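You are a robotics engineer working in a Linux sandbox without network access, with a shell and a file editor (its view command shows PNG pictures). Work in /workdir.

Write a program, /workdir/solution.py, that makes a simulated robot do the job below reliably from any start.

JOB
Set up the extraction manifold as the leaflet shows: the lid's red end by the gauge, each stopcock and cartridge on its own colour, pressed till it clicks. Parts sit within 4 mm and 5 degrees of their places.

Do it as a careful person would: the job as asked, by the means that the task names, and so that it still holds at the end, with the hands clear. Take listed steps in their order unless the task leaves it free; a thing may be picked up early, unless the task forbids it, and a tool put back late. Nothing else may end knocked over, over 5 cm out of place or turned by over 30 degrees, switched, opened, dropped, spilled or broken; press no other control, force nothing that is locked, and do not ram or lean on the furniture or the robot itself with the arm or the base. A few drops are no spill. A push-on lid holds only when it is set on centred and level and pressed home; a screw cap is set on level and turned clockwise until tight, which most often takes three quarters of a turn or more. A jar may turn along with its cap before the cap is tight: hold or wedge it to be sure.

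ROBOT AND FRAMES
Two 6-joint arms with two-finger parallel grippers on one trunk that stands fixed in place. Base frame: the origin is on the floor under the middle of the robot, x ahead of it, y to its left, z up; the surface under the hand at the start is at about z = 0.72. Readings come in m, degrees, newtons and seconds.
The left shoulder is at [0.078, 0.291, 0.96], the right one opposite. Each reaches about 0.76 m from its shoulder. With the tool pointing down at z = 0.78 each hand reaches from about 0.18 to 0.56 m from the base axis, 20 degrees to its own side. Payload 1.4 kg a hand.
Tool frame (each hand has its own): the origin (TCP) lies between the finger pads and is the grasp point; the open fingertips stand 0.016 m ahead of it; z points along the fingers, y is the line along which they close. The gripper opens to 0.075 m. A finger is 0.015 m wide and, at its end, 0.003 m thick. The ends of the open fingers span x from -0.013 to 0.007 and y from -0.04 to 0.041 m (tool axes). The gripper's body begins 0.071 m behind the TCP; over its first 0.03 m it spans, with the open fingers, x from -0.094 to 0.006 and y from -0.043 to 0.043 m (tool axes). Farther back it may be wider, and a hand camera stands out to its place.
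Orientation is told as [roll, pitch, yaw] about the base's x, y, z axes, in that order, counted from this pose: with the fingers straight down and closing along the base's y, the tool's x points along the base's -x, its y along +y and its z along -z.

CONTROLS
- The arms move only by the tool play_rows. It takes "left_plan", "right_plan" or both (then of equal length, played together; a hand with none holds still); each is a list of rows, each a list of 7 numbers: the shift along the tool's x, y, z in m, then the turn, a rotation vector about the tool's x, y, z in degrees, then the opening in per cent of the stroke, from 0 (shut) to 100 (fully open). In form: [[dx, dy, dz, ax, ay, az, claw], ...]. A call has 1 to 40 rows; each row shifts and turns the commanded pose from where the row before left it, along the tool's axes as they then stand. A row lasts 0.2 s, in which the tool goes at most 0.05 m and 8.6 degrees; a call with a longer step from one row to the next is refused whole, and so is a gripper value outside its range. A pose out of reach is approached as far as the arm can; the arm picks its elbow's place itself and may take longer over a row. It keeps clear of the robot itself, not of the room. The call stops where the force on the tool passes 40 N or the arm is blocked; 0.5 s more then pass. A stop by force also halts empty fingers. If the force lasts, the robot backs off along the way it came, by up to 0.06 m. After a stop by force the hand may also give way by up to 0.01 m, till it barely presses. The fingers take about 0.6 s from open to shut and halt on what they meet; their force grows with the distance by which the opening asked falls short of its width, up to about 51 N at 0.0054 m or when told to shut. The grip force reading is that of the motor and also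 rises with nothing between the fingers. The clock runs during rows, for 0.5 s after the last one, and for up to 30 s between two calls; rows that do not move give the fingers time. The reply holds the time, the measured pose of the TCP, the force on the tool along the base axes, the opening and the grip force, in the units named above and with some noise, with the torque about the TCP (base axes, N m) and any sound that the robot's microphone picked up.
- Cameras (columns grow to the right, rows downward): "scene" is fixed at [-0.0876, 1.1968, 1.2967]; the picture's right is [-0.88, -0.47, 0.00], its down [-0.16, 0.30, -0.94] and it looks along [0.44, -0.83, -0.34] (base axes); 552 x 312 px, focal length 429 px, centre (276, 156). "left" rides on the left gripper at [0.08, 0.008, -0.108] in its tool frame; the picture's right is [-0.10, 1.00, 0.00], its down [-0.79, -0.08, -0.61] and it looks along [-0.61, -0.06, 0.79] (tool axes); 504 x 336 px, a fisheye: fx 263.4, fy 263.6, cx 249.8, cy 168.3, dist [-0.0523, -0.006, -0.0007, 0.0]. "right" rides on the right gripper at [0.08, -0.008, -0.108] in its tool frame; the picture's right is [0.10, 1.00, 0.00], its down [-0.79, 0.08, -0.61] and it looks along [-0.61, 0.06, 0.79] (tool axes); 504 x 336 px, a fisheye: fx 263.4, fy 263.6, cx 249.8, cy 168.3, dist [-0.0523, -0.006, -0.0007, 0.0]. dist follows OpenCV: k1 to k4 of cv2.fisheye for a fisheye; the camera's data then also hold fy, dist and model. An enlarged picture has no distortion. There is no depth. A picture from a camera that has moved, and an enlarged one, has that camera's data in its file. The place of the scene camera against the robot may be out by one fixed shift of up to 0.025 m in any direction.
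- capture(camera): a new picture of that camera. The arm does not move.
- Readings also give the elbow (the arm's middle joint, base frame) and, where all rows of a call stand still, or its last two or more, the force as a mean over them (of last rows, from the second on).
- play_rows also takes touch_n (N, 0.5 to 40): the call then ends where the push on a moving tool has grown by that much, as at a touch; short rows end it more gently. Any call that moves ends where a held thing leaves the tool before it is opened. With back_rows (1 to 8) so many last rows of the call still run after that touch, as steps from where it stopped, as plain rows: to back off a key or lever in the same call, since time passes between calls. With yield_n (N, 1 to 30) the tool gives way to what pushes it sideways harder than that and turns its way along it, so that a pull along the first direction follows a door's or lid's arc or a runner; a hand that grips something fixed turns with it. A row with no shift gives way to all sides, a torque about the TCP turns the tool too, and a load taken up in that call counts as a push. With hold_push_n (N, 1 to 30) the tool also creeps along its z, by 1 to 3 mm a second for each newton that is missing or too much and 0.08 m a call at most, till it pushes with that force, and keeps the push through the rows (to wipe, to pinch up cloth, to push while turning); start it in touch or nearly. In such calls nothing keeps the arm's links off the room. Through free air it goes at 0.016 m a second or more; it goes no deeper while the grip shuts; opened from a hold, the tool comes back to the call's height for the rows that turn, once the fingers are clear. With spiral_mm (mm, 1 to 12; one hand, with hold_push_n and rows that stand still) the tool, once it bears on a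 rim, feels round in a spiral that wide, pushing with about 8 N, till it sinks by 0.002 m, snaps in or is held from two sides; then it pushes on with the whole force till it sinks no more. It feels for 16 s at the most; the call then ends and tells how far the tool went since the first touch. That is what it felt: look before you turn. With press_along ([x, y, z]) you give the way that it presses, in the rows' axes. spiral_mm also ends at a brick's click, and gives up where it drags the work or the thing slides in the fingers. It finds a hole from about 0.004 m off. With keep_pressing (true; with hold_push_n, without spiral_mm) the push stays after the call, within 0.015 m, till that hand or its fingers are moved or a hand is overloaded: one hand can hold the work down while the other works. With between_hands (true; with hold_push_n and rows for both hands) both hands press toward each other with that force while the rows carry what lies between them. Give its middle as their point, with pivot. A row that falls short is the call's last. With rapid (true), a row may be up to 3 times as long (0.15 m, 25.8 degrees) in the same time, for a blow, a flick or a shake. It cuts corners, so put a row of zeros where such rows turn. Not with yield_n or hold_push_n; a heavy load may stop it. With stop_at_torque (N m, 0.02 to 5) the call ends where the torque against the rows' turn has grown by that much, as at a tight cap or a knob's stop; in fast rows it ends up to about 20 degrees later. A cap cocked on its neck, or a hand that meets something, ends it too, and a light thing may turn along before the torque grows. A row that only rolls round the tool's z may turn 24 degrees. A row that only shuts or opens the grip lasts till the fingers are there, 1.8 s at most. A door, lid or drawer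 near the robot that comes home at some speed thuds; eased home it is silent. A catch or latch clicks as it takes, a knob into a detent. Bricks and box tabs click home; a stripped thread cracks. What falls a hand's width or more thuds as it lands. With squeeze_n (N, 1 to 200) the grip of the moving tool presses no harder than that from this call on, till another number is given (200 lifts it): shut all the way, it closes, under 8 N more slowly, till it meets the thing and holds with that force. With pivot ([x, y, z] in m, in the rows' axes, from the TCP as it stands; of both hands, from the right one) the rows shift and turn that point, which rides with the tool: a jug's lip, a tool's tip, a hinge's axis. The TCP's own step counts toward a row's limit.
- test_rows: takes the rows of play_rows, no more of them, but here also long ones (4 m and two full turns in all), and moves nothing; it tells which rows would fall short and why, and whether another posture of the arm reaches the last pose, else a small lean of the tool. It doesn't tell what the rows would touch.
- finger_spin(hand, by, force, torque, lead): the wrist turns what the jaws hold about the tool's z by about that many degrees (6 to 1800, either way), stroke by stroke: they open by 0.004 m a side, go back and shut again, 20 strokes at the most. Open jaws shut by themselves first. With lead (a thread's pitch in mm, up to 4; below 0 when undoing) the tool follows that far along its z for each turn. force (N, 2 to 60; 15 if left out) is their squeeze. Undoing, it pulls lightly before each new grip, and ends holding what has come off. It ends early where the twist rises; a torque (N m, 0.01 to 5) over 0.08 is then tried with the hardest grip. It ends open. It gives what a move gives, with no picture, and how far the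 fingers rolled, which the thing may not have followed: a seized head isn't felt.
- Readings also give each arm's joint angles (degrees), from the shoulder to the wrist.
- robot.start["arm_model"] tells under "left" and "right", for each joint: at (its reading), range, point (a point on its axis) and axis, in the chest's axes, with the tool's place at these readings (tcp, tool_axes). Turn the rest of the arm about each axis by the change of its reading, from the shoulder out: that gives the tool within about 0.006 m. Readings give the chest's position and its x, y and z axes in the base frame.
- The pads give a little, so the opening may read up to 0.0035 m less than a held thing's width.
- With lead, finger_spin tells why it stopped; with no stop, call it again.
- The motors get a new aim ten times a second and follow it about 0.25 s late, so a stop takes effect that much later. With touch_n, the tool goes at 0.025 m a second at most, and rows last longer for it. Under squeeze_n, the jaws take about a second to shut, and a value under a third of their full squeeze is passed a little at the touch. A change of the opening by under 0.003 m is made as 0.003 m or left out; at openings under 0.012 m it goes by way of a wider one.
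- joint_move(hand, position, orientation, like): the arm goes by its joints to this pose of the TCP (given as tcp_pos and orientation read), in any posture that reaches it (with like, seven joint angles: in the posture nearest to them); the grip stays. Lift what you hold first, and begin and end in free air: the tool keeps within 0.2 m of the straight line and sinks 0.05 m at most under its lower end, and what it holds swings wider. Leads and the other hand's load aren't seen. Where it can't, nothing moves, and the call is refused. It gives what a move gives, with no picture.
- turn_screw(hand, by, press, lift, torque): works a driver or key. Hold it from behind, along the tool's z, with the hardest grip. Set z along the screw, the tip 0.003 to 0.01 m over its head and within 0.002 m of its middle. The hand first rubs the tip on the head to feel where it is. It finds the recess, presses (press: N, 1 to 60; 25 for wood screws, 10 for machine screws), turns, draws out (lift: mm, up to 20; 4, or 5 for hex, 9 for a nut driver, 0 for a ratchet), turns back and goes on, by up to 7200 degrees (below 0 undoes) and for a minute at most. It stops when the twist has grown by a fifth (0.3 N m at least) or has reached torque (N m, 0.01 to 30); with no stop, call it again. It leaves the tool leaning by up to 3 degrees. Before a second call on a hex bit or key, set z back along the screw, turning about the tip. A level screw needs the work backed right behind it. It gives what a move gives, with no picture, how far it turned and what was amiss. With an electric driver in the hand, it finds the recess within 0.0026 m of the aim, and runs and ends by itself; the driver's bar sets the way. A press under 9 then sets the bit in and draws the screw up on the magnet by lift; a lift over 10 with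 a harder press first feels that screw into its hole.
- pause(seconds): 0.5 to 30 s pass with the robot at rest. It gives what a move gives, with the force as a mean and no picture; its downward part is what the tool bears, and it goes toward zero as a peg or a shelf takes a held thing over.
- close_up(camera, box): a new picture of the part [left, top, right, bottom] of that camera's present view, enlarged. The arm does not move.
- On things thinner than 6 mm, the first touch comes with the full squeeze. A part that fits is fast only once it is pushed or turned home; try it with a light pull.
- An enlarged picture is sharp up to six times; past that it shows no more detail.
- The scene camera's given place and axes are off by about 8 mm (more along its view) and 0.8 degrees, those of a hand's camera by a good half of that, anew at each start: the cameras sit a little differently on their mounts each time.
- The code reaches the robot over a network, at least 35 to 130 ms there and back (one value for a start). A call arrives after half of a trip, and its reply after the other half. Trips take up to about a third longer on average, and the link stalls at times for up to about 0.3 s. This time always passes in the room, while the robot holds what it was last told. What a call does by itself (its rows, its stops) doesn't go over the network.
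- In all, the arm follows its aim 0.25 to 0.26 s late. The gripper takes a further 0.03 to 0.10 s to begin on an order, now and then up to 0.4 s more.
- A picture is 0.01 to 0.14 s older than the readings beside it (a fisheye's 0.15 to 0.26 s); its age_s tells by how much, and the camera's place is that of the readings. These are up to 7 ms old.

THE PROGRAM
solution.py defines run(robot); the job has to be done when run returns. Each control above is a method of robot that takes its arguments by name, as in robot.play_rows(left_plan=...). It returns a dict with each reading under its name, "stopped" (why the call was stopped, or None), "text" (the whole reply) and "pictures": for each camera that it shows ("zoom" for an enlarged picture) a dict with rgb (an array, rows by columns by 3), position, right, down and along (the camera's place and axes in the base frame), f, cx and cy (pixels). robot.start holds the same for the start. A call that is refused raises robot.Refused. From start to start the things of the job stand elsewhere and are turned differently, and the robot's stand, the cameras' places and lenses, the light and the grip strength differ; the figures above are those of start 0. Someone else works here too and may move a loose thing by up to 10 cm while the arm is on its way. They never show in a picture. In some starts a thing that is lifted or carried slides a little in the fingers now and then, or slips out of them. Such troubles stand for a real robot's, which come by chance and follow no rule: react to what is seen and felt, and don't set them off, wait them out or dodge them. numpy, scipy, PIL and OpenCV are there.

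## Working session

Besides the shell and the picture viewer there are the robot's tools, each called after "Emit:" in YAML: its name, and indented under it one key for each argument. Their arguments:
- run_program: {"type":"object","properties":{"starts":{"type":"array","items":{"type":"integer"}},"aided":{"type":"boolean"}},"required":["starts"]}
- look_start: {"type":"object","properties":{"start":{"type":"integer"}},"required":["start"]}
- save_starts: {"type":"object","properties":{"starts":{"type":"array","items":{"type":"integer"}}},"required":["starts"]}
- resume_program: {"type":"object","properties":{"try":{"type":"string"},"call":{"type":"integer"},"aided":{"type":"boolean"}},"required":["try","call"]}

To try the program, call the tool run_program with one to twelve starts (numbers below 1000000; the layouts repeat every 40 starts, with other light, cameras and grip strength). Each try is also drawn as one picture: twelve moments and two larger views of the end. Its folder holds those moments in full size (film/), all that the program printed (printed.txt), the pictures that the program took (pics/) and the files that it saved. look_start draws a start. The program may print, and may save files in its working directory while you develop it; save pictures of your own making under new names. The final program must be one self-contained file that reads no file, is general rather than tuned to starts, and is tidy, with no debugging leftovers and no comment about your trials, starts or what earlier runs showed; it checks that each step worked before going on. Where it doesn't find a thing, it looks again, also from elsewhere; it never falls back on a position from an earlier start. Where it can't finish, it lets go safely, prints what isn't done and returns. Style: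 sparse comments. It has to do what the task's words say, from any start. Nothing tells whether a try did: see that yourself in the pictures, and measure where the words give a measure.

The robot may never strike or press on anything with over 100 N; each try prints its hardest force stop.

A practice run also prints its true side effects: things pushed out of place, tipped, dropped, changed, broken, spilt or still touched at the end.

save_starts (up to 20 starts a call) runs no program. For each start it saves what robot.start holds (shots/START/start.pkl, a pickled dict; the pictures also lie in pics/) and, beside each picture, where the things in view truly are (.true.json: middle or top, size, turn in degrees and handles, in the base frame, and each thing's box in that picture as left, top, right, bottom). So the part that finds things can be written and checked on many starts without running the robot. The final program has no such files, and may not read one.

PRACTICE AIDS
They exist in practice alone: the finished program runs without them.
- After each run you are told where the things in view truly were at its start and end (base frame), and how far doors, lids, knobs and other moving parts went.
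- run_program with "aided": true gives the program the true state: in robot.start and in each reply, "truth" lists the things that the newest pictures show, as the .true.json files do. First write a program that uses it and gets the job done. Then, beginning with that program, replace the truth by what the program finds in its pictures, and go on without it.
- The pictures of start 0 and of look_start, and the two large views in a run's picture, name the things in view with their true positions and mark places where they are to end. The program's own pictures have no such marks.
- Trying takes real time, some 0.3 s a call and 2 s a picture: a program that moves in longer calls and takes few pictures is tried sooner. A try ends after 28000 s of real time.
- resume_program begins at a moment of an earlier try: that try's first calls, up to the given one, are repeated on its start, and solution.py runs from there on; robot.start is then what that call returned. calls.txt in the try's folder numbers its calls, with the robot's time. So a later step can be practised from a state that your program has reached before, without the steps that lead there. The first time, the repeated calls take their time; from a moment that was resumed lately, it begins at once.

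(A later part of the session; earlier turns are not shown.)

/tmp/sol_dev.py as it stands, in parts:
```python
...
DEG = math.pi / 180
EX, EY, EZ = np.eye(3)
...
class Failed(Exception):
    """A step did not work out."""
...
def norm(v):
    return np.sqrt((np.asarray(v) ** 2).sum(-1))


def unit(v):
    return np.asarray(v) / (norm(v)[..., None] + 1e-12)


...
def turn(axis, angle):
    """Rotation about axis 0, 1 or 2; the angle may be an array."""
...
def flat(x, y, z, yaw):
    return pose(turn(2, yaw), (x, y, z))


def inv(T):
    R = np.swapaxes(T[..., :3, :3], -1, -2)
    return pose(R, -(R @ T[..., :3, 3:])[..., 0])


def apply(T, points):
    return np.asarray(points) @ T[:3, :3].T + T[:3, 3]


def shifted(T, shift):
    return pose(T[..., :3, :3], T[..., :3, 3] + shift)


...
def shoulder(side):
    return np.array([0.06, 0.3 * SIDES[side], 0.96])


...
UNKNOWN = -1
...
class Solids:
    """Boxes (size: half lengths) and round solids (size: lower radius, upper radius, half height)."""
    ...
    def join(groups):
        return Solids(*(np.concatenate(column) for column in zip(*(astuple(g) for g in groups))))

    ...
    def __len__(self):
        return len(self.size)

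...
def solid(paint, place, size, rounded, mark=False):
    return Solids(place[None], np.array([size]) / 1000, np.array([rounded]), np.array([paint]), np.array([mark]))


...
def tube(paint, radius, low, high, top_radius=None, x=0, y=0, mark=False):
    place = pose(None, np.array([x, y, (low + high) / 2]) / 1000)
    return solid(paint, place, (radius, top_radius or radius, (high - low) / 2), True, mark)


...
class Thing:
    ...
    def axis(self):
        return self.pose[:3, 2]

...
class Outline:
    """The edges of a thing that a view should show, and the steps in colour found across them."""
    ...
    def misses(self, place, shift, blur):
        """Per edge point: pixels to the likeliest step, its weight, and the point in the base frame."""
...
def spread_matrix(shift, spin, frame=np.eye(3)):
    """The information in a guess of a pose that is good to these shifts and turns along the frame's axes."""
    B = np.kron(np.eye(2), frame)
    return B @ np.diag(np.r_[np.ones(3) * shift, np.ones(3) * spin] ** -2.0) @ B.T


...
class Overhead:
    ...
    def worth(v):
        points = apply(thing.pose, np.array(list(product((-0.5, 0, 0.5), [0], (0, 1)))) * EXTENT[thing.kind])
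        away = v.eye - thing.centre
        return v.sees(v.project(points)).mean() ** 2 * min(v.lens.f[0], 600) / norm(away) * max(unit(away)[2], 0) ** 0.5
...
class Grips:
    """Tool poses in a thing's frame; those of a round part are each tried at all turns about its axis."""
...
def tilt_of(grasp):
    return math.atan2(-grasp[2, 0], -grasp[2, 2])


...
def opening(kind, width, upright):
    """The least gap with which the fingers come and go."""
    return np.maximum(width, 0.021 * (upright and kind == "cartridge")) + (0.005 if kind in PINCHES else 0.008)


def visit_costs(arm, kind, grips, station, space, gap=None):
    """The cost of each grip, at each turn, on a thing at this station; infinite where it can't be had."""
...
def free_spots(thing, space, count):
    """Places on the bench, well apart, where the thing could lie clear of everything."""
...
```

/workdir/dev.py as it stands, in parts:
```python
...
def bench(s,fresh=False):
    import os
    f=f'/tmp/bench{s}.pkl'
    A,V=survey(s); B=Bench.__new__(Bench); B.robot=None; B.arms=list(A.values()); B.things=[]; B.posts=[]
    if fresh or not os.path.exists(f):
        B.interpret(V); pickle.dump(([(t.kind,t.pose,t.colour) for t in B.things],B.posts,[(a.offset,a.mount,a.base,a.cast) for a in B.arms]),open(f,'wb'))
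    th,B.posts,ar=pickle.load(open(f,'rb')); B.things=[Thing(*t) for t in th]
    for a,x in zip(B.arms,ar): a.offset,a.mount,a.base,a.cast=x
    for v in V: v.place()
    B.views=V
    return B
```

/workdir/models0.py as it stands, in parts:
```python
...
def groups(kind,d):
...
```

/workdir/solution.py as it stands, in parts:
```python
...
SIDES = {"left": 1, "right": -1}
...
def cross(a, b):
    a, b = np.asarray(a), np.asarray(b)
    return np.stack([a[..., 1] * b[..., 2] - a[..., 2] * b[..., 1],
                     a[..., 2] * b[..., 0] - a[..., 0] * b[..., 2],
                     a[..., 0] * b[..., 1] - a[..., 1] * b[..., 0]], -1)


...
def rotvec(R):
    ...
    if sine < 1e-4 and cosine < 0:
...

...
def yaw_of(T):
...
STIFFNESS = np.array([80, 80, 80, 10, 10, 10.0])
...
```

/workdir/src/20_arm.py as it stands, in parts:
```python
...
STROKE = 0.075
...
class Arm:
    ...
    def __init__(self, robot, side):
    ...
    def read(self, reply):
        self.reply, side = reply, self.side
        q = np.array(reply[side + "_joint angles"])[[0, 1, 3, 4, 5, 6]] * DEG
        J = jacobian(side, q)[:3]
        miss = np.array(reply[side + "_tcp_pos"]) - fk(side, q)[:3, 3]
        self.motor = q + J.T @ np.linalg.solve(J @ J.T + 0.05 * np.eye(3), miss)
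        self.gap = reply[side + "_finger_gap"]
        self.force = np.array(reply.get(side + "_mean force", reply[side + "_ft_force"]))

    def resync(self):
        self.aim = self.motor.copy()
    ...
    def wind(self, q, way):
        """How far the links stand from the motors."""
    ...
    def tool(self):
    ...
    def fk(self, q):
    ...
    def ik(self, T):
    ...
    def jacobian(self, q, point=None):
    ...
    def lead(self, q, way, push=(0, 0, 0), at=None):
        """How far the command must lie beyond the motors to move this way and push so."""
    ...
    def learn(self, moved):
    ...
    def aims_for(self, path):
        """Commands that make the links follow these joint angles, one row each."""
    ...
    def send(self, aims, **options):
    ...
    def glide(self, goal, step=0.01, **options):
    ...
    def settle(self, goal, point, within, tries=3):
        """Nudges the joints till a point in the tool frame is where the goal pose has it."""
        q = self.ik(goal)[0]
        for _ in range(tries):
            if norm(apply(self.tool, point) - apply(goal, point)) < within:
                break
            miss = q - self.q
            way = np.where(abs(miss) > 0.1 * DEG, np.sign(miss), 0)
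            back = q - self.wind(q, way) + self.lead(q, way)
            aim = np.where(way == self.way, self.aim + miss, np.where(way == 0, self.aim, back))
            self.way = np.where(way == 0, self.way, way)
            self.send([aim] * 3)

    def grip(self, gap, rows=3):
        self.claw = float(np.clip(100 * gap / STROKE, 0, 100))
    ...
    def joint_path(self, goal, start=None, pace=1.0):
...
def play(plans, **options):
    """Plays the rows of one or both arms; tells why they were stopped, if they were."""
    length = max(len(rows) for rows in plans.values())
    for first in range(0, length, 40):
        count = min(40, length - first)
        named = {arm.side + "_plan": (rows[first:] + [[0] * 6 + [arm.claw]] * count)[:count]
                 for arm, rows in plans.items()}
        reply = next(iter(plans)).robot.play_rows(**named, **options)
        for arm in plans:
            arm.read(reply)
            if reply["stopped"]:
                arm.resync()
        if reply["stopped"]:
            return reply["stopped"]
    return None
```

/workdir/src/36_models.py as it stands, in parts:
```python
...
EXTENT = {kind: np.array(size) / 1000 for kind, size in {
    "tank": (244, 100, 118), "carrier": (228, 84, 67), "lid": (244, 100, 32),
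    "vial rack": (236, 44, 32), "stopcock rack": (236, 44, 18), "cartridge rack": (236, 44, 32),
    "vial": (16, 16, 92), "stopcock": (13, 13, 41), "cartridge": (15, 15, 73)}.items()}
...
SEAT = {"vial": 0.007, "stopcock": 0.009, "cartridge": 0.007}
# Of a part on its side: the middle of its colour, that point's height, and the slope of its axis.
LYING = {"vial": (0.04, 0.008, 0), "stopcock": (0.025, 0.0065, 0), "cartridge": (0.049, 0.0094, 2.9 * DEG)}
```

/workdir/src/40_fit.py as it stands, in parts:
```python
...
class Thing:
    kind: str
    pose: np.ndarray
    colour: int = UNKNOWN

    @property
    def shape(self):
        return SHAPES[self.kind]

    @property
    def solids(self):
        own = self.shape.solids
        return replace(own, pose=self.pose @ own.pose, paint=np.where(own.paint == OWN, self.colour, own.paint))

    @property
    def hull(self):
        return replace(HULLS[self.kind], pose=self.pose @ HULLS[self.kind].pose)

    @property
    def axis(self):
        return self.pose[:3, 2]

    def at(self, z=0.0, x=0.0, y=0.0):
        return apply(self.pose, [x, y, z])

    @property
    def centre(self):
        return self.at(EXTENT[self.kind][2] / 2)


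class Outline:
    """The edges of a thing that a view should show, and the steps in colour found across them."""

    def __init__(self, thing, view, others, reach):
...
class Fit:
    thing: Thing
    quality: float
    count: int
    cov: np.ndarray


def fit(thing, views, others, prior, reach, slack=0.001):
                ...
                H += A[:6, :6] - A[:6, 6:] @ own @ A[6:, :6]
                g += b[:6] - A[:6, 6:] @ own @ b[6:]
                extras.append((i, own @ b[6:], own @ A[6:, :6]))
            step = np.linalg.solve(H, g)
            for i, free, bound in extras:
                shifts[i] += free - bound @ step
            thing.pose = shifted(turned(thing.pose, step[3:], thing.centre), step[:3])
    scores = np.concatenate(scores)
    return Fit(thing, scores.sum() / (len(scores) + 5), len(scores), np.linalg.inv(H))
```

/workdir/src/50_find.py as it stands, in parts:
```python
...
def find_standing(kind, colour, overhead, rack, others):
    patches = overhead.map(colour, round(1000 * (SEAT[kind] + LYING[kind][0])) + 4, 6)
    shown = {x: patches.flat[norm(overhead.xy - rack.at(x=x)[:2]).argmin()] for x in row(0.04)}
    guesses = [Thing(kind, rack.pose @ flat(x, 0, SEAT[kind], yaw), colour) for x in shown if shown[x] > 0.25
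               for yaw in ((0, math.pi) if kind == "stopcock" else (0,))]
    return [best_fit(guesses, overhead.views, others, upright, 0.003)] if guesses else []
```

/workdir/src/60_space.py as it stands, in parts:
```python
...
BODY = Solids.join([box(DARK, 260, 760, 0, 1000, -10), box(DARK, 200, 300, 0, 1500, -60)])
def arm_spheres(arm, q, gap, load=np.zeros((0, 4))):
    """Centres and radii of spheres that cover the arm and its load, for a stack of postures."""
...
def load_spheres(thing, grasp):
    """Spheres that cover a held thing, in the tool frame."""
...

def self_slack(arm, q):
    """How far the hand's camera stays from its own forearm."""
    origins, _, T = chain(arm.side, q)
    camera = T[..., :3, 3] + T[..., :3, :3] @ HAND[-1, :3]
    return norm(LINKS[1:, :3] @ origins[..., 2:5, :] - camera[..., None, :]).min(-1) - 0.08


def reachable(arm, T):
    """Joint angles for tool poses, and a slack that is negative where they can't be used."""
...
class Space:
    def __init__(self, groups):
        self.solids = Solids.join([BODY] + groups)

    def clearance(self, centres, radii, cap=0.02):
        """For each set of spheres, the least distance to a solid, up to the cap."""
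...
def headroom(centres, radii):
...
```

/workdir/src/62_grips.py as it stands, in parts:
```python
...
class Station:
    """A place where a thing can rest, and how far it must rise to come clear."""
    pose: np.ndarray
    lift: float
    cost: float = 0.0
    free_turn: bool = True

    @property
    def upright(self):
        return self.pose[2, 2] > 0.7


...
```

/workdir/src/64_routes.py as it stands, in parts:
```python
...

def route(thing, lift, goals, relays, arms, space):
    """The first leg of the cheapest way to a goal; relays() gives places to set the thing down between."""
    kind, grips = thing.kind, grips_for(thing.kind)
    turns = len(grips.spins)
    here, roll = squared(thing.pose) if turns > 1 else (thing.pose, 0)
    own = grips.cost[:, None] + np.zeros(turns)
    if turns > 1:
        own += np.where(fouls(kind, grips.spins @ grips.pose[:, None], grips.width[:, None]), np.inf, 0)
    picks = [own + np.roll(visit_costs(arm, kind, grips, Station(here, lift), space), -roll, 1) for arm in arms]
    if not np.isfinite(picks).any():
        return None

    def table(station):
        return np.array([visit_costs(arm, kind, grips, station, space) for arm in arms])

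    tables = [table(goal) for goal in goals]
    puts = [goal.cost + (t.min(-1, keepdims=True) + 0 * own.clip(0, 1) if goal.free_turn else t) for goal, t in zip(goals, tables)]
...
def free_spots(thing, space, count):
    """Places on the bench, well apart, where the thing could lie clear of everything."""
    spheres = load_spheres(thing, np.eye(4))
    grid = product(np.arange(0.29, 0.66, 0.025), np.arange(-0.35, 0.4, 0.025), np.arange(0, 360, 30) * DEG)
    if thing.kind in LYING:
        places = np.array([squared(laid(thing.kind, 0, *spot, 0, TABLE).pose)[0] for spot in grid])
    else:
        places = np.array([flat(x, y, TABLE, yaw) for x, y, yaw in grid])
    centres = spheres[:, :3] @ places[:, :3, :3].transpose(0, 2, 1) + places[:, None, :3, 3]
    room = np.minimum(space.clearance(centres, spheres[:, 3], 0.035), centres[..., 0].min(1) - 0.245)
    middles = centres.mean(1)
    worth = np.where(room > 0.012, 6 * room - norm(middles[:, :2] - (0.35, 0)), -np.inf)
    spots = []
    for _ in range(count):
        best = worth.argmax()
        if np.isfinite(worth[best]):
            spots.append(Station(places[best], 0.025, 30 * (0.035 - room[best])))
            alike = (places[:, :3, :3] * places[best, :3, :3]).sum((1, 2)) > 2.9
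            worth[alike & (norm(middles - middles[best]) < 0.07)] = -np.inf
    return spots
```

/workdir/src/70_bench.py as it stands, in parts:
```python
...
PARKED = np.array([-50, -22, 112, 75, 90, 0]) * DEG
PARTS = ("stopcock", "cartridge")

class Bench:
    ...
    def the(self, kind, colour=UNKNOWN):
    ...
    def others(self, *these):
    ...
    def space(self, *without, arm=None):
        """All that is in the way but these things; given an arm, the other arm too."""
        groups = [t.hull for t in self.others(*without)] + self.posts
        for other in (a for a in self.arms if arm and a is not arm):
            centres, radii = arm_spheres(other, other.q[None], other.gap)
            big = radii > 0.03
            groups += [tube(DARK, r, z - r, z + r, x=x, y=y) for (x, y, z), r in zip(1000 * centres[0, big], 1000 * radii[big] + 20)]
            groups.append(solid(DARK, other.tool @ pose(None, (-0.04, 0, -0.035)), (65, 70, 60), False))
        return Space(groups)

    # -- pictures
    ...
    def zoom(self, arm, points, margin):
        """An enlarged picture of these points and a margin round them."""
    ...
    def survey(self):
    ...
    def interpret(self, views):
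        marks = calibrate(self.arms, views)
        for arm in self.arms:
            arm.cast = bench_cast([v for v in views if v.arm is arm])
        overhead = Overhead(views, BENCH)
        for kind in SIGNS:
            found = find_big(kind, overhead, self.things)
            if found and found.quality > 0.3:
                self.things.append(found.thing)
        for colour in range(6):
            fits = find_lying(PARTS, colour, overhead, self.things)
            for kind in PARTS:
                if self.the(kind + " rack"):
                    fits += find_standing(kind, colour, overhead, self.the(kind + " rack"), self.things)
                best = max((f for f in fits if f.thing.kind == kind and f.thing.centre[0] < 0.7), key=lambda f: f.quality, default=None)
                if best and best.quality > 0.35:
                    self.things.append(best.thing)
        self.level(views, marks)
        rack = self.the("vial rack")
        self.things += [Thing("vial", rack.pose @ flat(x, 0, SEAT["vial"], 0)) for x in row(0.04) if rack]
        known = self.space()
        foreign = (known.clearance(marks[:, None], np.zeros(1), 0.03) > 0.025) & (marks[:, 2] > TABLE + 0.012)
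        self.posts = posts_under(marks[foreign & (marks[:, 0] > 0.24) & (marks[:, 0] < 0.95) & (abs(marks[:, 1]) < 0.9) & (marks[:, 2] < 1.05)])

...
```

View /workdir/v/s0.png

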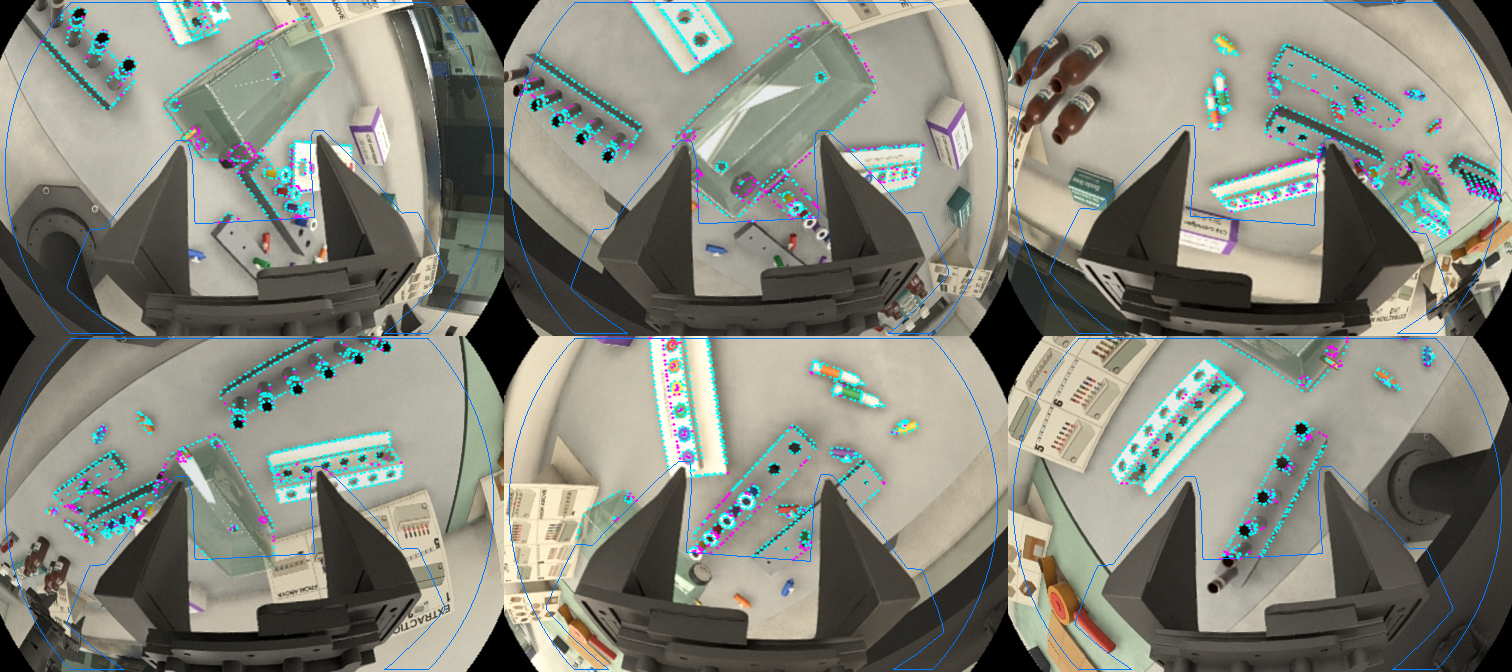

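```bash
cd /workdir; python3 - <<'E'
import re
def sub(f,a,b):
    s=open(f).read(); assert s.count(a)==1,(f,a,s.count(a)); open(f,'w').write(s.replace(a,b))
sub('src/62_grips.py','''    """A place where a thing can rest, and how far it must rise to come clear."""
    pose: np.ndarray
    lift: float
    cost: float = 0.0
    free_turn: bool = True

''','''    """A place where a thing can rest: in what (None for the bench), where in it, and how deep."""
    host: Thing
    local: np.ndarray
    depth: float = 0.0
    cost: float = 0.0
    free_turn: bool = True
    clicks: bool = False
    drop: float = 0.0

    @property
    def pose(self):
        return self.host.pose @ self.local if self.host else self.local

    @property
    def lift(self):
        return self.depth + 0.018

''')
sub('src/64_routes.py','def route(thing, lift, goals,','def route(thing, goals,')
sub('src/64_routes.py','Station(here, lift)','Station(None, here, thing.depth)')
sub('src/64_routes.py','Station(places[best], 0.025, 30','Station(None, places[best], 0, 30')
sub('src/40_fit.py','''    colour: int = UNKNOWN

''','''    colour: int = UNKNOWN
    depth: float = 0.0

''')
sub('src/40_fit.py','''        return self.at(EXTENT[self.kind][2] / 2)
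''','''        return self.at(EXTENT[self.kind][2] / 2)

    @property
    def corners(self):
        return apply(self.pose, np.array(list(product((-0.5, 0.5), (-0.5, 0.5), (0, 1)))) * EXTENT[self.kind])
''')
sub('src/40_fit.py','''    cov: np.ndarray
''','''    cov: np.ndarray
    shifts: np.ndarray
''')
sub('src/40_fit.py','np.linalg.inv(H))','np.linalg.inv(H), shifts)')
sub('src/50_find.py','flat(x, 0, SEAT[kind], yaw), colour)','flat(x, 0, SEAT[kind], yaw), colour, SUNK[kind])')
sub('src/70_bench.py','flat(x, 0, SEAT["vial"], 0))','flat(x, 0, SEAT["vial"], 0), depth=SUNK["vial"])')
sub('src/36_models.py','''# Of a part on its side''','''SUNK = {kind: EXTENT[kind + " rack"][2] - seat for kind, seat in SEAT.items()}
# Of a part on its side''')
sub('dev.py','(t.kind,t.pose,t.colour) for','(t.kind,t.pose,t.colour,t.depth) for')
E
cat >> src/60_space.py <<'E'


def raised(arm, q):
    """This posture, and others that hold the hand higher."""
    T = arm.fk(q)
    inward = unit((shoulder(arm.side) - T[:3, 3]) * (1, 1, 0))
    shifts = np.array([h * (EZ + r * inward) for h in (0.03, 0.06, 0.1, 0.15, 0.2) for r in (0, 0.7)])
    above, slack = reachable(arm, shifted(T, shifts))
    swung = q - np.outer((7, 14, 22, 32), (0, DEG, 0, 0, 0, 0))
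    return np.r_[[q], above[(slack > 0) & (abs(above - q).max(1) < 1)], swung]


def span(a, b):
    """Roughly the farthest that any part of the arm goes between two postures."""
    return norm((b - a) * (0.55, 0.5, 0.4, 0.25, 0.2, 0.15))


def clear_path(arm, goal, space, gap, load):
    """Postures to pass on the way to the goal, clear of what is known and above what may have been moved."""
    def measure(q):
        centres, radii = arm_spheres(arm, q, gap, load)
        height = headroom(centres, radii)
        return np.minimum(space.clearance(centres, radii, 0.03), height), height, arm.fk(q)[:, :3, 3]

    def shortfall(a, b):
        q = np.linspace(a, b, int(span(a, b) / 0.02) + 2)
        room, height, tcp = measure(q)
        away = tcp[:, None] - end_tcp
        wanted = np.minimum((end_room - 0.003 + 0.15 * norm(away)).min(1), 0.025)
        high = np.minimum((end_height - 0.01 + 1.5 * np.maximum(norm(away[..., :2]) - 0.04, 0)).min(1), 0.135)
        return max((wanted - room).max(), 0.1 * (high - height).max(), -self_slack(arm, q).min(), 0)

    start = arm.q
    end_room, end_height, end_tcp = measure(np.array([start, goal]))
    ups = [(q, shortfall(start, q)) for q in raised(arm, start)]
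    downs = [(q, shortfall(goal, q)) for q in raised(arm, goal)]
    ways = sorted(((span(start, a) + span(a, b) + span(b, goal) + 100 * max(up, down), a, b, max(up, down))
                   for (a, up), (b, down) in product(ups, downs)), key=lambda way: way[0])
    least, best = 0.012, None
    for _, a, b, short in ways:
        if short < least:
            short = max(short, shortfall(a, b))
            if short < least:
                least, best = short - 0.001, [a, b, goal]
    if best is None:
        raise Failed("no free way for the arm")
    return best


def vantages(arm, point):
    """Postures from which the hand's camera sees a point well clear of the fingers, and the camera's places."""
    azimuth, elevation, roll, away = np.array(list(product(
        np.arange(0, 360, 15) * DEG, np.array([15, 25, 35, 50, 65, 80]) * DEG, np.arange(0, 360, 30) * DEG, (0.2, 0.27, 0.35, 0.45)))).T
    R = turn(2, azimuth) @ turn(1, math.pi / 2 + elevation) @ turn(2, roll)
    eyes = point - away[:, None] * R[:, :, 2]
    q, slack = reachable(arm, pose(R @ turn(0, -20 * DEG), eyes) @ inv(arm.mount))
    return q[slack > 0], eyes[slack > 0]


def in_sight(eyes, point, centres, radii):
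    """Whether the lines from the eyes to the point pass all these spheres."""
    way = eyes - point
    t = np.clip((centres - point) @ way.T / (way ** 2).sum(1), 0, 1)
    return (norm(point + t[..., None] * way - centres[:, None]) > radii[:, None]).all(0)
E
rm -f /tmp/bench*.pkl; grep -n "lag_cov\|def " src/20_arm.py | head -40; cat mont.py; sed -n 1,40p src/exp3.py
```

```text
12:def read_pose(reply, side):
20:    def __init__(self, robot, side):
27:        self.lag_cov = np.array([np.diag([0.25 * DEG, 0.3 * k + 1e-6, 0.3 * DEG]) ** 2 for k in DRAG_PER_NM])
34:    def read(self, reply):
43:    def resync(self):
47:    def wind(self, q, way):
53:    def q(self):
57:    def tool(self):
60:    def fk(self, q):
63:    def ik(self, T):
66:    def jacobian(self, q, point=None):
70:    def _lag_terms(self, q, way):
74:    def lead(self, q, way, push=(0, 0, 0), at=None):
80:    def learn(self, moved):
84:            self.lag_cov[j][2, 2] += (0.03 * DEG) ** 2
85:            spread = self.lag_cov[j] @ terms[j]
88:            self.lag_cov[j] -= np.outer(gain, spread)
90:    def rows(self, aims):
105:    def aims_for(self, path):
117:    def send(self, aims, **options):
120:    def follow(self, path, free=True, **options):
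127:    def glide(self, goal, step=0.01, **options):
131:    def settle(self, goal, point, within, tries=3):
144:    def grip(self, gap, rows=3):
148:    def joint_path(self, goal, start=None, pace=1.0):
155:    def line_path(self, goal, step=0.01, start=None):
165:def play(plans, **options):
import sys, cv2, numpy as np
def mont(files, out, cols=2, scale=1.0):
    ims=[cv2.imread(f) if isinstance(f,str) else f for f in files]
    ims=[cv2.resize(i,None,fx=scale,fy=scale,interpolation=cv2.INTER_CUBIC if scale>1 else cv2.INTER_AREA) for i in ims]
    h=max(i.shape[0] for i in ims); w=max(i.shape[1] for i in ims)
    rows=(len(ims)+cols-1)//cols
    M=np.zeros((rows*h,cols*w,3),np.uint8)
    for k,i in enumerate(ims):
        M[k//cols*h:k//cols*h+i.shape[0],k%cols*w:k%cols*w+i.shape[1]]=i
    cv2.imwrite(out,M)
if __name__=='__main__':
    mont(sys.argv[4:],sys.argv[1],int(sys.argv[2]),float(sys.argv[3]))
np.set_printoptions(precision=2,suppress=True,linewidth=200)
def orient(az,tilt,roll=0): return Rz(np.radians(az))@Ry(-np.radians(tilt))@DOWN@Rz(np.radians(roll))
def fine(robot,A,tilt,pos):
    a=A['right']; rng=np.random.default_rng(0); log=[]
    def cmd(qs,tag,**k):
        r=a.play(a.rows([fk('right',q) for q in qs]),**k); Rm,pm=a.meas()
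        q=readq(r,'right'); log.append((tag,np.array(qs),q,pm,Rm,r['time_s'],r['right_ft_force'],r['right_ft_torque'])); return q
    q0=ik('right',orient(25,tilt),np.array(pos)); a.goq(q0,still=0)
    for i in range(5): q=cmd([q0],'creep')
    for t in range(6):
        q1=q0+rng.normal(size=6)*0.005
        amp=np.radians([.5,1.6,1.6,1.4,1.4,1.2])*np.array([1,1,-1,1,1,1])
        q=cmd([q1+amp*f*(-1)**i for i,f in enumerate(np.repeat(1.3*np.linspace(1,.4,6),1))]+[q1],'d1')
        q1=q0+rng.normal(size=6)*0.005
        q=cmd(np.repeat([q1+amp*f*(-1)**i for i,f in enumerate(np.linspace(1,.4,6))]+[q1],2,0),'d2')
    D=np.radians([.35,1.3,.9,.8,.75,.7]); R0,p0=fk('right',q0)
    for t in range(16):
        p=p0+rng.normal(size=3)*0.003; qd=ik('right',R0,p)
        for it in range(3):
            qc=qd+D*np.sign(qd-q)*(np.abs(qd-q)>0.0012); q=cmd([qc]*(1+t%2),('ff',t,it,qd))
    for sg in(1,-1):
        q=cmd([q0],'x')
        for k in range(1,25): q=cmd([q0+sg*np.radians(0.1*k)*np.array([1,1,-1,1,1,1])],'ramp')
    pickle.dump(log,open('fine.pkl','wb'))
def grip(robot,A):
    a=A['left']; c=robot.start['pictures']['scene']; log=[]
    p=np.array([.40,.12,1.0]); d=p+[0,0,.08]-c['position']; az=np.degrees(np.arctan2(d[1],d[0])); el=np.arctan2(-d[2],np.hypot(d[0],d[1]))
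    for claw,roll in ((100,90),(100,0),(0,0),(25,0)):
        R=Rz(np.radians(az))@Ry(el)@DOWN@Rz(np.radians(roll))
        q=next(q for q in (ik('left',R@Rz(f),p+[0,0,dz]) for dz in(0,-.03,-.06,-.09) for f in(0,np.pi)) if q is not None)
        a.claw=claw; a.goq(q,still=4); Rm,pm=a.meas()
        X=(pm+Rm@[-.02,0,-.09]-c['position'])@np.array([c['right'],c['down'],c['along']]).T; u=c['cx']+c['f']*X[0]/X[2]; v=c['cy']+c['f']*X[1]/X[2]; h=0.14*c['f']/X[2]
        z=robot.close_up(camera='scene',box=[int(u-h),int(max(0,v-h)),int(u+h),int(v+h)])['pictures']['zoom']
        log.append((Rm,pm,z,robot.close_up(camera='left',box=[130,90,390,330])['pictures']['zoom'],a.r['left_finger_gap']))
    pickle.dump(log,open('grip.pkl','wb'))
def camtouch(robot,A):
    a=A['right']; a.claw=0
    R=orient(-10,70); p=np.array([.60,-.46,.86]); a.goq(ik('right',R,p))
    for z in np.arange(.82,.735,-.008):
        p[2]=z; r=a.line(R,p.copy(),v=0.005); Rm,pm=a.meas()
```

```bash
cd /workdir; python3 - <<'E'
def sub(f,a,b):
    s=open(f).read(); assert s.count(a)==1,(f,a,s.count(a)); open(f,'w').write(s.replace(a,b))
sub('src/70_bench.py','''        groups = [t.hull for t in self.others(*without)] + self.posts
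        for other in (a for a in self.arms if arm and a is not arm):
            centres, radii = arm_spheres(other, other.q[None], other.gap)
            big = radii > 0.03
            groups += [tube(DARK, r, z - r, z + r, x=x, y=y) for (x, y, z), r in zip(1000 * centres[0, big], 1000 * radii[big] + 20)]
            groups.append(solid(DARK, other.tool @ pose(None, (-0.04, 0, -0.035)), (65, 70, 60), False))
        return Space(groups)
''','''        return Space([t.hull for t in self.others(*without)] + self.posts + (arm_solids(self.other(arm)) if arm else []))

    def other(self, arm):
        return self.arms[arm is self.arms[0]]
''')
sub('src/60_space.py','''def self_slack(''','''def load_of(arm):
    return load_spheres(arm.held, arm.grasp) if arm.held else np.zeros((0, 4))


def arm_solids(arm):
    """An arm as something to be kept well away from."""
    centres, radii = arm_spheres(arm, arm.q[None], arm.gap)
    big = radii > 0.03
    return [solid(DARK, arm.tool @ pose(None, (-0.04, 0, -0.035)), (65, 70, 60), False)] + [
        tube(DARK, r, z - r, z + r, x=x, y=y) for (x, y, z), r in zip(1000 * centres[0, big], 1000 * radii[big] + 20)]


def self_slack(''')
sub('src/20_arm.py','''        self.gap = reply[side + "_finger_gap"]
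''','''        self.gap = reply[side + "_finger_gap"]
        if self.held:
            self.held.pose = self.tool @ inv(self.grasp)
''')
sub('src/20_arm.py','''    def grip(self, gap, rows=3):
        self.claw = float(np.clip(100 * gap / STROKE, 0, 100))
        self.send([self.aim] * rows)
''','''    def set_gap(self, gap):
        self.claw = float(np.clip(100 * gap / STROKE, 0, 100))

    def grip(self, gap, rows=3, **options):
        self.set_gap(gap)
        self.send([self.aim] * rows, **options)

    def press(self, goal, push, at, rows=4):
        """Makes for a pose, with a push that grows over the rows, at a point of the tool."""
        q = self.ik(goal)[0]
        self.way = np.where(abs(q - self.q) > 0.08 * DEG, np.sign(q - self.q), self.way)
        aim = q - self.wind(q, self.way) + self.lead(q, self.way, push, apply(goal, at))
        return self.send([*np.linspace(self.aim, aim, rows + 1)[1:], aim, aim])
''')
sub('src/20_arm.py','''            self.send([aim] * 3)
''','''            self.send([aim] * 3)
        note("settle", _, 1000 * (apply(self.tool, point) - apply(goal, point)), (self.q - q) / DEG)
''')
sub('src/20_arm.py','''        if reply["stopped"]:
            return''','''        note_reply(reply)
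        if reply["stopped"]:
            return''')
E
cat > src/75_hands.py <<'E'
# ---------------------------------------------------------------- moving, picking and putting

SQUEEZE = {"carrier": 200, "lid": 200, "vial": 25, "stopcock": 200, "cartridge": 200}
WEIGHT = {"carrier": 1.5, "lid": 2.0}
GOOD = 0.4


def in_hand(arm):
    return spread_matrix((0.003, 0.0005, 0.003), (0.03, 0.12, 0.03), arm.tool[:3, :3])


def nearly_known(thing):
    return spread_matrix((0.002, 0.002, 0.001), (0.004, 0.004, 0.01))


class Hands(Bench):
    # -- moving

    def travel(self, arm, goal, gap=None):
        """Takes the arm through free air to these joint angles."""
        other, load = self.other(arm), load_of(arm)
        widest = max(arm.gap, gap or 0)
        straight = arm_spheres(arm, np.linspace(arm.q, goal, 12), widest, load)
        if not other.held and abs(other.q - PARKED).max() > 0.1 and Space(arm_solids(other), []).clearance(*straight, 0.03).min() < 0.025:
            self.park(other)
        path = []
        for q in clear_path(arm, goal, self.space(arm.held, arm=arm), widest, load):
            if not path or span(path[-1], q) > 0:
                path += arm.joint_path(q, path[-1] if path else None, 0.8) + [q]
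        note("travel", arm.side, len(path), goal / DEG)
        aims = arm.aims_for(path + [goal])
        rows = arm.rows(aims[:len(aims) // 2])
        if gap:
            arm.set_gap(gap)
        before = arm.motor
        if play({arm: rows + arm.rows(aims[len(aims) // 2:])}):
            raise Failed("the arm was stopped on its way")
        if not arm.weight:
            arm.learn((arm.motor - before) * arm.way > 0.5 * DEG)
        note("arrived", (arm.q - goal) / DEG)

    def park(self, arm):
        self.travel(arm, PARKED)

    def watch(self, arm, point, worth):
        """Takes an empty hand's camera to the worthiest place from which it sees the point."""
        other = self.other(arm)
        q, eyes = vantages(arm, point)
        here = apply(inv(arm.tool @ arm.mount), point)
        if unit(here) @ (0, -0.35, 0.94) > 0.9:
            q, eyes = np.r_[q, [arm.q]], np.r_[eyes, [(arm.tool @ arm.mount)[:3, 3]]]
        score = worth(eyes - point) - 0.3 * span(q, arm.q) + 0.15 * (span(q, arm.q) == 0)
        centres, radii = arm_spheres(other, other.q[None], other.gap)
        score[~in_sight(eyes, point, centres[0], radii + 0.006)] = -9
        order = np.argsort(-score)[:300]
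        order = order[score[order] > -9]
        spheres = arm_spheres(arm, q[order], STROKE)
        free = (self.space(other.held, arm=arm).clearance(*spheres, 0.04) > 0.035) & (headroom(*spheres) > 0.12)
        if not free.any():
            return False
        best = order[free.argmax()]
        note("watch", arm.side, score[best], eyes[best] - point)
        if span(q[best], arm.q) > 0:
            self.travel(arm, q[best], STROKE)
        return True

    # -- looking

    def refit(self, thing, views, prior, reach, label=""):
        guesses = [thing]
        if thing.kind == "stopcock" and label != "sight":
            guesses = [replace(thing, pose=thing.pose @ flat(0, 0, 0, roll)) for roll in np.arange(0, 360, 60) * DEG]
        found = max((fit(g, views, self.others(thing), prior, reach) for g in guesses), key=lambda f: f.quality)
        note_fit(label, thing, found, views, self.others(thing))
        return found

    def spot(self, arm, thing):
        """Checks a resting thing's pose from where the hand is."""
        prior = on_bench if thing.kind not in LYING else upright if thing.axis[2] > 0.7 else lying
        found = self.refit(thing, [self.zoom(arm, thing.corners, 0.01)], prior(thing), 0.003, "spot")
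        if found.quality < 0.3:
            raise Failed(f"the {thing.kind} is not where it was")
        thing.pose = found.thing.pose

    def check_hold(self, arm, views=None, label="hold"):
        thing = arm.held
        if abs(arm.gap - arm.width) > 0.005:
            raise Failed(f"the {thing.kind} is not between the fingers")
        prior = in_hand(arm)
        if thing.kind in LYING:
            spin = np.r_[np.zeros(3), thing.axis]
            flat_prior = np.eye(6) - np.outer(spin, spin)
            prior = flat_prior @ prior @ flat_prior + np.outer(spin, spin) / 0.3 ** 2
        found = self.refit(thing, views or [self.zoom(arm, thing.corners, 0.006)], prior, 0.002, label)
        if found.quality > 0.25:
            thing.pose, arm.grasp = found.thing.pose, inv(found.thing.pose) @ arm.tool

    # -- picking

    def pick(self, thing, plan):
        """Takes the thing by the grip that plan() gives once it has been seen from close by."""
        leg, seen_from = plan(), None
        for _ in range(3):
            if not leg:
                raise Failed(f"no grip for the {thing.kind}")
            arm, goal = leg.arm, thing.pose @ leg.grasp
            note("leg", arm.side, leg.cost, tilt_of(leg.grasp) / DEG, 1000 * leg.grasp[:3, 3], leg.width, leg.station.pose[:3, 3])
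            space = self.space(thing)
            gaps = opening(thing.kind, leg.width, thing.axis[2] > 0.7) + np.arange(0, 0.009, 0.002)
            room = space.clearance(*arm_spheres(arm, np.tile(arm.ik(goal)[0], (len(gaps), 1)), gaps))
            gap = gaps[np.minimum(room, (gaps - gaps[0]) / 2 + 0.001).argmax()]
            heights = np.array([0.05, 0.04, 0.03, 0.02]) if thing.kind in LYING else np.array([0.07, 0.05, 0.035, 0.02])
            above, slack = reachable(arm, shifted(goal, heights[:, None] * EZ))
            hover = above[np.argmax(slack > -2 * DEG)]
            near = seen_from is not None and seen_from[0] is arm and span(seen_from[1], hover) < 0.04
            if not near or span(seen_from[1], hover) > 0.015:
                self.travel(arm, hover, gap + 0.008)
            if near:
                break
            self.spot(arm, thing)
            leg, seen_from = plan(), (arm, hover)
        else:
            raise Failed(f"no steady grip for the {thing.kind}")
        arm.set_gap(gap)
        ready = shifted(goal, 0.02 * EZ)
        arm.glide(ready)
        arm.settle(ready, (0, 0, 0.01), 0.001)
        arm.glide(goal, 0.006)
        arm.settle(goal, (0, 0, 0.01), 0.001, 2)
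        arm.grip(0, 6, squeeze_n=SQUEEZE[thing.kind])
        note("shut", arm.gap, arm.reply[arm.side + "_gripper_force"], 1000 * apply(inv(goal), arm.tool[:3, 3]))
        grasp = inv(thing.pose) @ arm.tool
        arm.held, arm.width = thing, leg.width
        arm.grasp = grasp @ pose(None, (0, apply(inv(grasp), (0, 0, grasp[2, 3] * 0 + leg.grasp[2, 3]))[1], 0)) if thing.kind in LYING else grasp
        arm.weight = WEIGHT.get(thing.kind, 0.0)
        arm.glide(shifted(goal, (thing.depth + 0.018) * EZ), 0.006)
        note_weight(arm)
        self.check_hold(arm)
        return leg

    # -- putting

    def best_seat(self, arm, stations):
        """The station, turned if it may be, that suits the grip best."""
        thing, options = arm.held, []
        space = self.space(thing)
        for station in stations:
            spins = SPINS if thing.kind in LYING and station.free_turn else SPINS[:1]
            costs = visit_costs(arm, thing.kind, Grips(arm.grasp[None], np.array([arm.width]), 0, spins), station, space)[0]
            options.append((costs.min() + station.cost, replace(station, local=station.local @ spins[costs.argmin()])))
        cost, station = min(options, key=lambda option: option[0])
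        note("seat", cost, yaw_of(station.local) / DEG, station.drop)
        if not np.isfinite(cost):
            raise Failed(f"the {thing.kind} can't be put there with this grip")
        return station

    def sight(self, arm, station, helped):
        """Measures the held thing and what it goes into in the same pictures."""
        thing, host = arm.held, station.host
        mouth = apply(station.pose, station.depth * EZ)
        points = np.r_[thing.corners, [mouth]]
        if thing.kind == "vial":
            points = np.array([thing.at(), thing.at(0.04), mouth])
        views = [self.zoom(a, points, 0.02) for a in [self.other(arm)] * helped + [arm]]
        found = self.refit(host, views, nearly_known(host), 0.002, "host")
        if found.quality > 0.25:
            host.pose = found.thing.pose
            for view, shift in zip(views, found.shifts):
                view.lens.centre = view.lens.centre + shift
        self.check_hold(arm, views, "sight")

    def put(self, arm, stations):
        thing = arm.held
        station = self.best_seat(arm, stations)

        def tool_at(height):
            return shifted(station.pose, height * EZ) @ arm.grasp

        def miss():
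            return thing.at() - station.pose[:3, 3]

        def tip():
            return inv(arm.grasp)[:3, 3]

        self.travel(arm, arm.ik(tool_at(station.lift))[0])
        if station.host:
            mouth = apply(station.pose, station.depth * EZ)
            own = unit(((arm.tool @ arm.mount)[:3, 3] - mouth) * (1, 1, 0))
            helped = self.watch(self.other(arm), mouth + 0.005 * EZ, lambda way: abs(cross(unit(way), own)[:, 2]) - 1.5 * norm(way) - 2 * abs(unit(way)[:, 2] - 0.55))
            self.sight(arm, station, helped)
        for attempt in range(4):
            ready = station.depth + 0.005
            arm.glide(tool_at(ready), 0.005)
            arm.settle(tool_at(ready), tip(), 0.0005)
            for _ in range(2 if station.host else 0):
                self.sight(arm, station, helped)
                note("miss", 1000 * miss(), rotvec(thing.pose[:3, :3] @ station.pose[:3, :3].T) / DEG)
                if norm(miss()[:2]) < 0.0006:
                    break
                arm.settle(tool_at(ready), tip(), 0.0004)
            arm.glide(tool_at(max(station.depth - 0.006, 0)), 0.003, free=False)
            note("entered", attempt, 1000 * (miss() - station.depth * EZ), arm.force)
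            if not station.host or miss()[2] < station.depth - 0.003:
                break
            self.sight(arm, station, helped)
            note("blocked", 1000 * (miss() - station.depth * EZ))
        else:
            raise Failed(f"the {thing.kind} did not go in")
        if station.depth > 0.012:
            arm.glide(tool_at(0.004), 0.006, free=False)
            note("down", 1000 * miss(), arm.force)
        if not station.drop:
            for force in (0, 6, 12, 18, 24, 30) if station.clicks else (0, 3, 6):
                arm.press(tool_at(-0.001), -force * EZ, tip(), 3)
                note("press", force, 1000 * miss(), arm.force)
                if "click" in arm.reply["text"].lower():
                    break
            arm.press(tool_at(0), 0 * EZ, tip(), 3)
            note("eased", 1000 * miss(), arm.force)
        self.release(arm, station)

    def release(self, arm, station):
        thing = arm.held
        gap = opening(thing.kind, arm.width, station.upright) + 0.002
        arm.held, arm.weight = None, 0.0
        thing.pose, thing.depth = shifted(station.pose, -station.drop * EZ), station.depth + station.drop
        arm.grip(gap, 4)
        arm.glide(shifted(arm.tool, station.lift * EZ), 0.008, free=False)
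        prior = on_bench if thing.kind not in LYING else upright if station.upright else lying
        self.refit(thing, [self.zoom(arm, thing.corners, 0.015)], prior(thing), 0.003, "after")
E
cat > src/80_job.py <<'E'
# ---------------------------------------------------------------- the job

FLOOR = 0.009


class Job(Hands):
    def move(self, thing, goals, relays):
        for _ in range(3):
            leg = self.pick(thing, lambda: route(thing, goals, relays, self.arms, self.space(thing)))
            self.put(leg.arm, goals if leg.station in goals else [leg.station])
            if leg.station in goals:
                return

    def spots(self, thing):
        return free_spots(thing, self.space(thing), 36)

    def put_carrier(self):
        tank, carrier = self.the("tank"), self.the("carrier")
        goals = [Station(tank, flat(0, 0, FLOOR + drop, yaw), 0.118 - FLOOR - drop, 100 * drop, drop=drop)
                 for drop in (0, 0.01, 0.02, 0.03) for yaw in (0, math.pi)]
        self.move(carrier, goals, lambda: self.spots(carrier))

    def put_vials(self, count=6):
        carrier = self.the("carrier")
        goals = [Station(carrier, flat(x, 0, 0.004, 0), 0.063) for x in row(0.035)]
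        for vial, goal in list(zip([t for t in self.things if t.kind == "vial"], goals))[:count]:
            note("== vial")
            self.move(vial, [goal], lambda: self.spots(vial))

    def put_lid(self):
        tank, lid = self.the("tank"), self.the("lid")
        rim = [Station(tank, flat(x, 0, 0.118, yaw * DEG), 0, 0.5) for x in (-0.05, 0, 0.05) for yaw in range(0, 360, 15) if 25 < yaw % 180 < 155]
        self.move(lid, [Station(tank, flat(0, 0, 0.109, 0), 0.009)], lambda: rim + self.spots(lid))

    def put_part(self, kind, colour):
        note("==", kind, colour)
        part, rack = self.the(kind, colour), self.the(kind + " rack")
        if kind == "stopcock":
            goal = Station(self.the("lid"), flat(row(0.035)[colour], 0, 0.023, 0), 0.009, clicks=True)
        else:
            goal = Station(self.the("stopcock", colour), flat(0, 0, 0.032, 0), 0.009, clicks=True)

        def relays():
            holes = [Station(rack, flat(x, 0, SEAT[kind], -yaw_of(rack.pose)), SUNK[kind], 1) for x in row(0.04)]
            return [h for h in holes if all(norm(t.at() - h.pose[:3, 3]) > 0.012 for t in self.others(part))] + self.spots(part)
        self.move(part, [goal], relays)
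E
cat > src/90_dev.py <<'E'
import pickle, time, traceback
np.set_printoptions(precision=2, suppress=True, linewidth=200)
DEV = dict(n=0, t=0.0, keys=None)


def note(*a):
    print(f"[{DEV['t']:.0f}]", *[f"{x:.4g}" if isinstance(x, (float, np.floating)) else x for x in a], flush=True)


def note_reply(r):
    DEV['t'] = r['time_s']
    keys = set(r)
    if DEV['keys'] is None:
        DEV['keys'] = keys | {s + '_mean force' for s in SIDES}
        note("TEXT", r['text'])
    if r['stopped']:
        note("STOPPED", r['stopped'])
    for k in keys - DEV['keys']:
        note("KEY", k, r[k])


def note_weight(arm):
    J = arm.jacobian(arm.motor)[2] / STIFFNESS
    miss = arm.aim - arm.motor - arm.lead(arm.motor, arm.way)
    note("weight", arm.weight + J @ miss / (J @ J), miss / DEG, arm.force)


def overlay(view, thing, others):
    im = view.rgb.copy()
    o = Outline(thing, view, others, 0.002)
    if len(o.k):
        for p, s in zip(o.pixels, o.misses(thing.pose, 0, 2 + 0.00015 * o.scale)[1]):
            cv2.circle(im, np.round(p * 8).astype(int), 7, (0, 255, 255) if s > 0.3 else (255, 0, 255), -1, cv2.LINE_AA, 3)
    return im


def note_fit(label, thing, found, views, others):
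    DEV['n'] += 1
    n, new = DEV['n'], found.thing
    note(f"fit{n}", label, thing.kind, f"q{found.quality:.2f} n{found.count}", 1000 * (new.centre - thing.centre),
         rotvec(new.pose[:3, :3] @ thing.pose[:3, :3].T) / DEG, "sd", 1000 * np.sqrt(np.diag(found.cov)[:3]),
         *(["shift", found.shifts[0] / views[0].lens.f[0] * 1000] if len(views) > 1 else []))
    data = []
    for i, v in enumerate(views):
        v.lens.centre = v.lens.centre + found.shifts[i]
        cv2.imwrite(f"f{n:03d}_{label}{i}.jpg", overlay(v, new, others)[..., ::-1], [1, 85])
        v.lens.centre = v.lens.centre - found.shifts[i]
        data.append(dict(png=cv2.imencode(".png", v.rgb)[1], lens=vars(v.lens).copy(), side=v.arm.side, motor=v.motor, way=v.way, gap=v.gap,
                         q=v.q, tool=v.tool, pose=v.pose, mount=v.arm.mount, cast=v.arm.cast, base=v.arm.base, offset=v.arm.offset))
    with open("fits.pkl", "ab") as f:
        pickle.dump(dict(n=n, label=label, thing=vars(thing), found=new.pose, q=found.quality, views=data, others=[vars(t) for t in others]), f)


def dev_run(robot, steps):
    job = Job(robot)
    try:
        job.survey()
        note("things", [(t.kind, t.colour) for t in job.things].__len__(), os.getcwd())
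        steps(job)
    except Exception:
        traceback.print_exc(file=__import__("sys").stdout)
    note("cpu", time.process_time())
E
cat > build.py <<'E'
import sys,glob,re
files=sorted(glob.glob('/workdir/src/[0-8]*.py'))
src='\n\n'.join(open(f).read().rstrip('\n')+'\n' for f in files)
if sys.argv[1]=='final':
    src=re.sub(r'(?m)^\s*note(_\w+)?\(.*\)\n','',src)
else:
    src+='\n\n'+open('/workdir/src/90_dev.py').read()+'\n\n'+open(f'/workdir/exp/{sys.argv[1]}.py').read()
compile(src,'solution.py','exec'); open('/workdir/solution.py','w').write(src); print(len(src.splitlines()),'lines')
E
mkdir -p exp old; mv t[0-9].py t[1-3][0-9].py t4[0-3].py ba.py fitdims.py models0.py geo.py src/exp*.py src/kin0.py old/
cat > exp/a.py <<'E'
def run(robot):
    def steps(job):
        job.put_carrier()
        job.put_vials(2)
        job.put_lid()
    dev_run(robot, steps)
E
python3 - <<'E'
f='/workdir/src/60_space.py'; s=open(f).read()
s=s.replace('''    def __init__(self, groups):
        self.solids = Solids.join([BODY] + groups)''','''    def __init__(self, groups):
        self.solids = Solids.join(groups)'''); open(f,'w').write(s)
f='/workdir/src/75_hands.py'; s=open(f).read(); s=s.replace('Space(arm_solids(other), [])','Space(arm_solids(other))'); open(f,'w').write(s)
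f='/workdir/src/70_bench.py'; s=open(f).read(); s=s.replace('Space([t.hull for t in self.others(*without)] +','Space([BODY] + [t.hull for t in self.others(*without)] +'); open(f,'w').write(s)
E
python3 build.py a
```

```text
1967 lines
```

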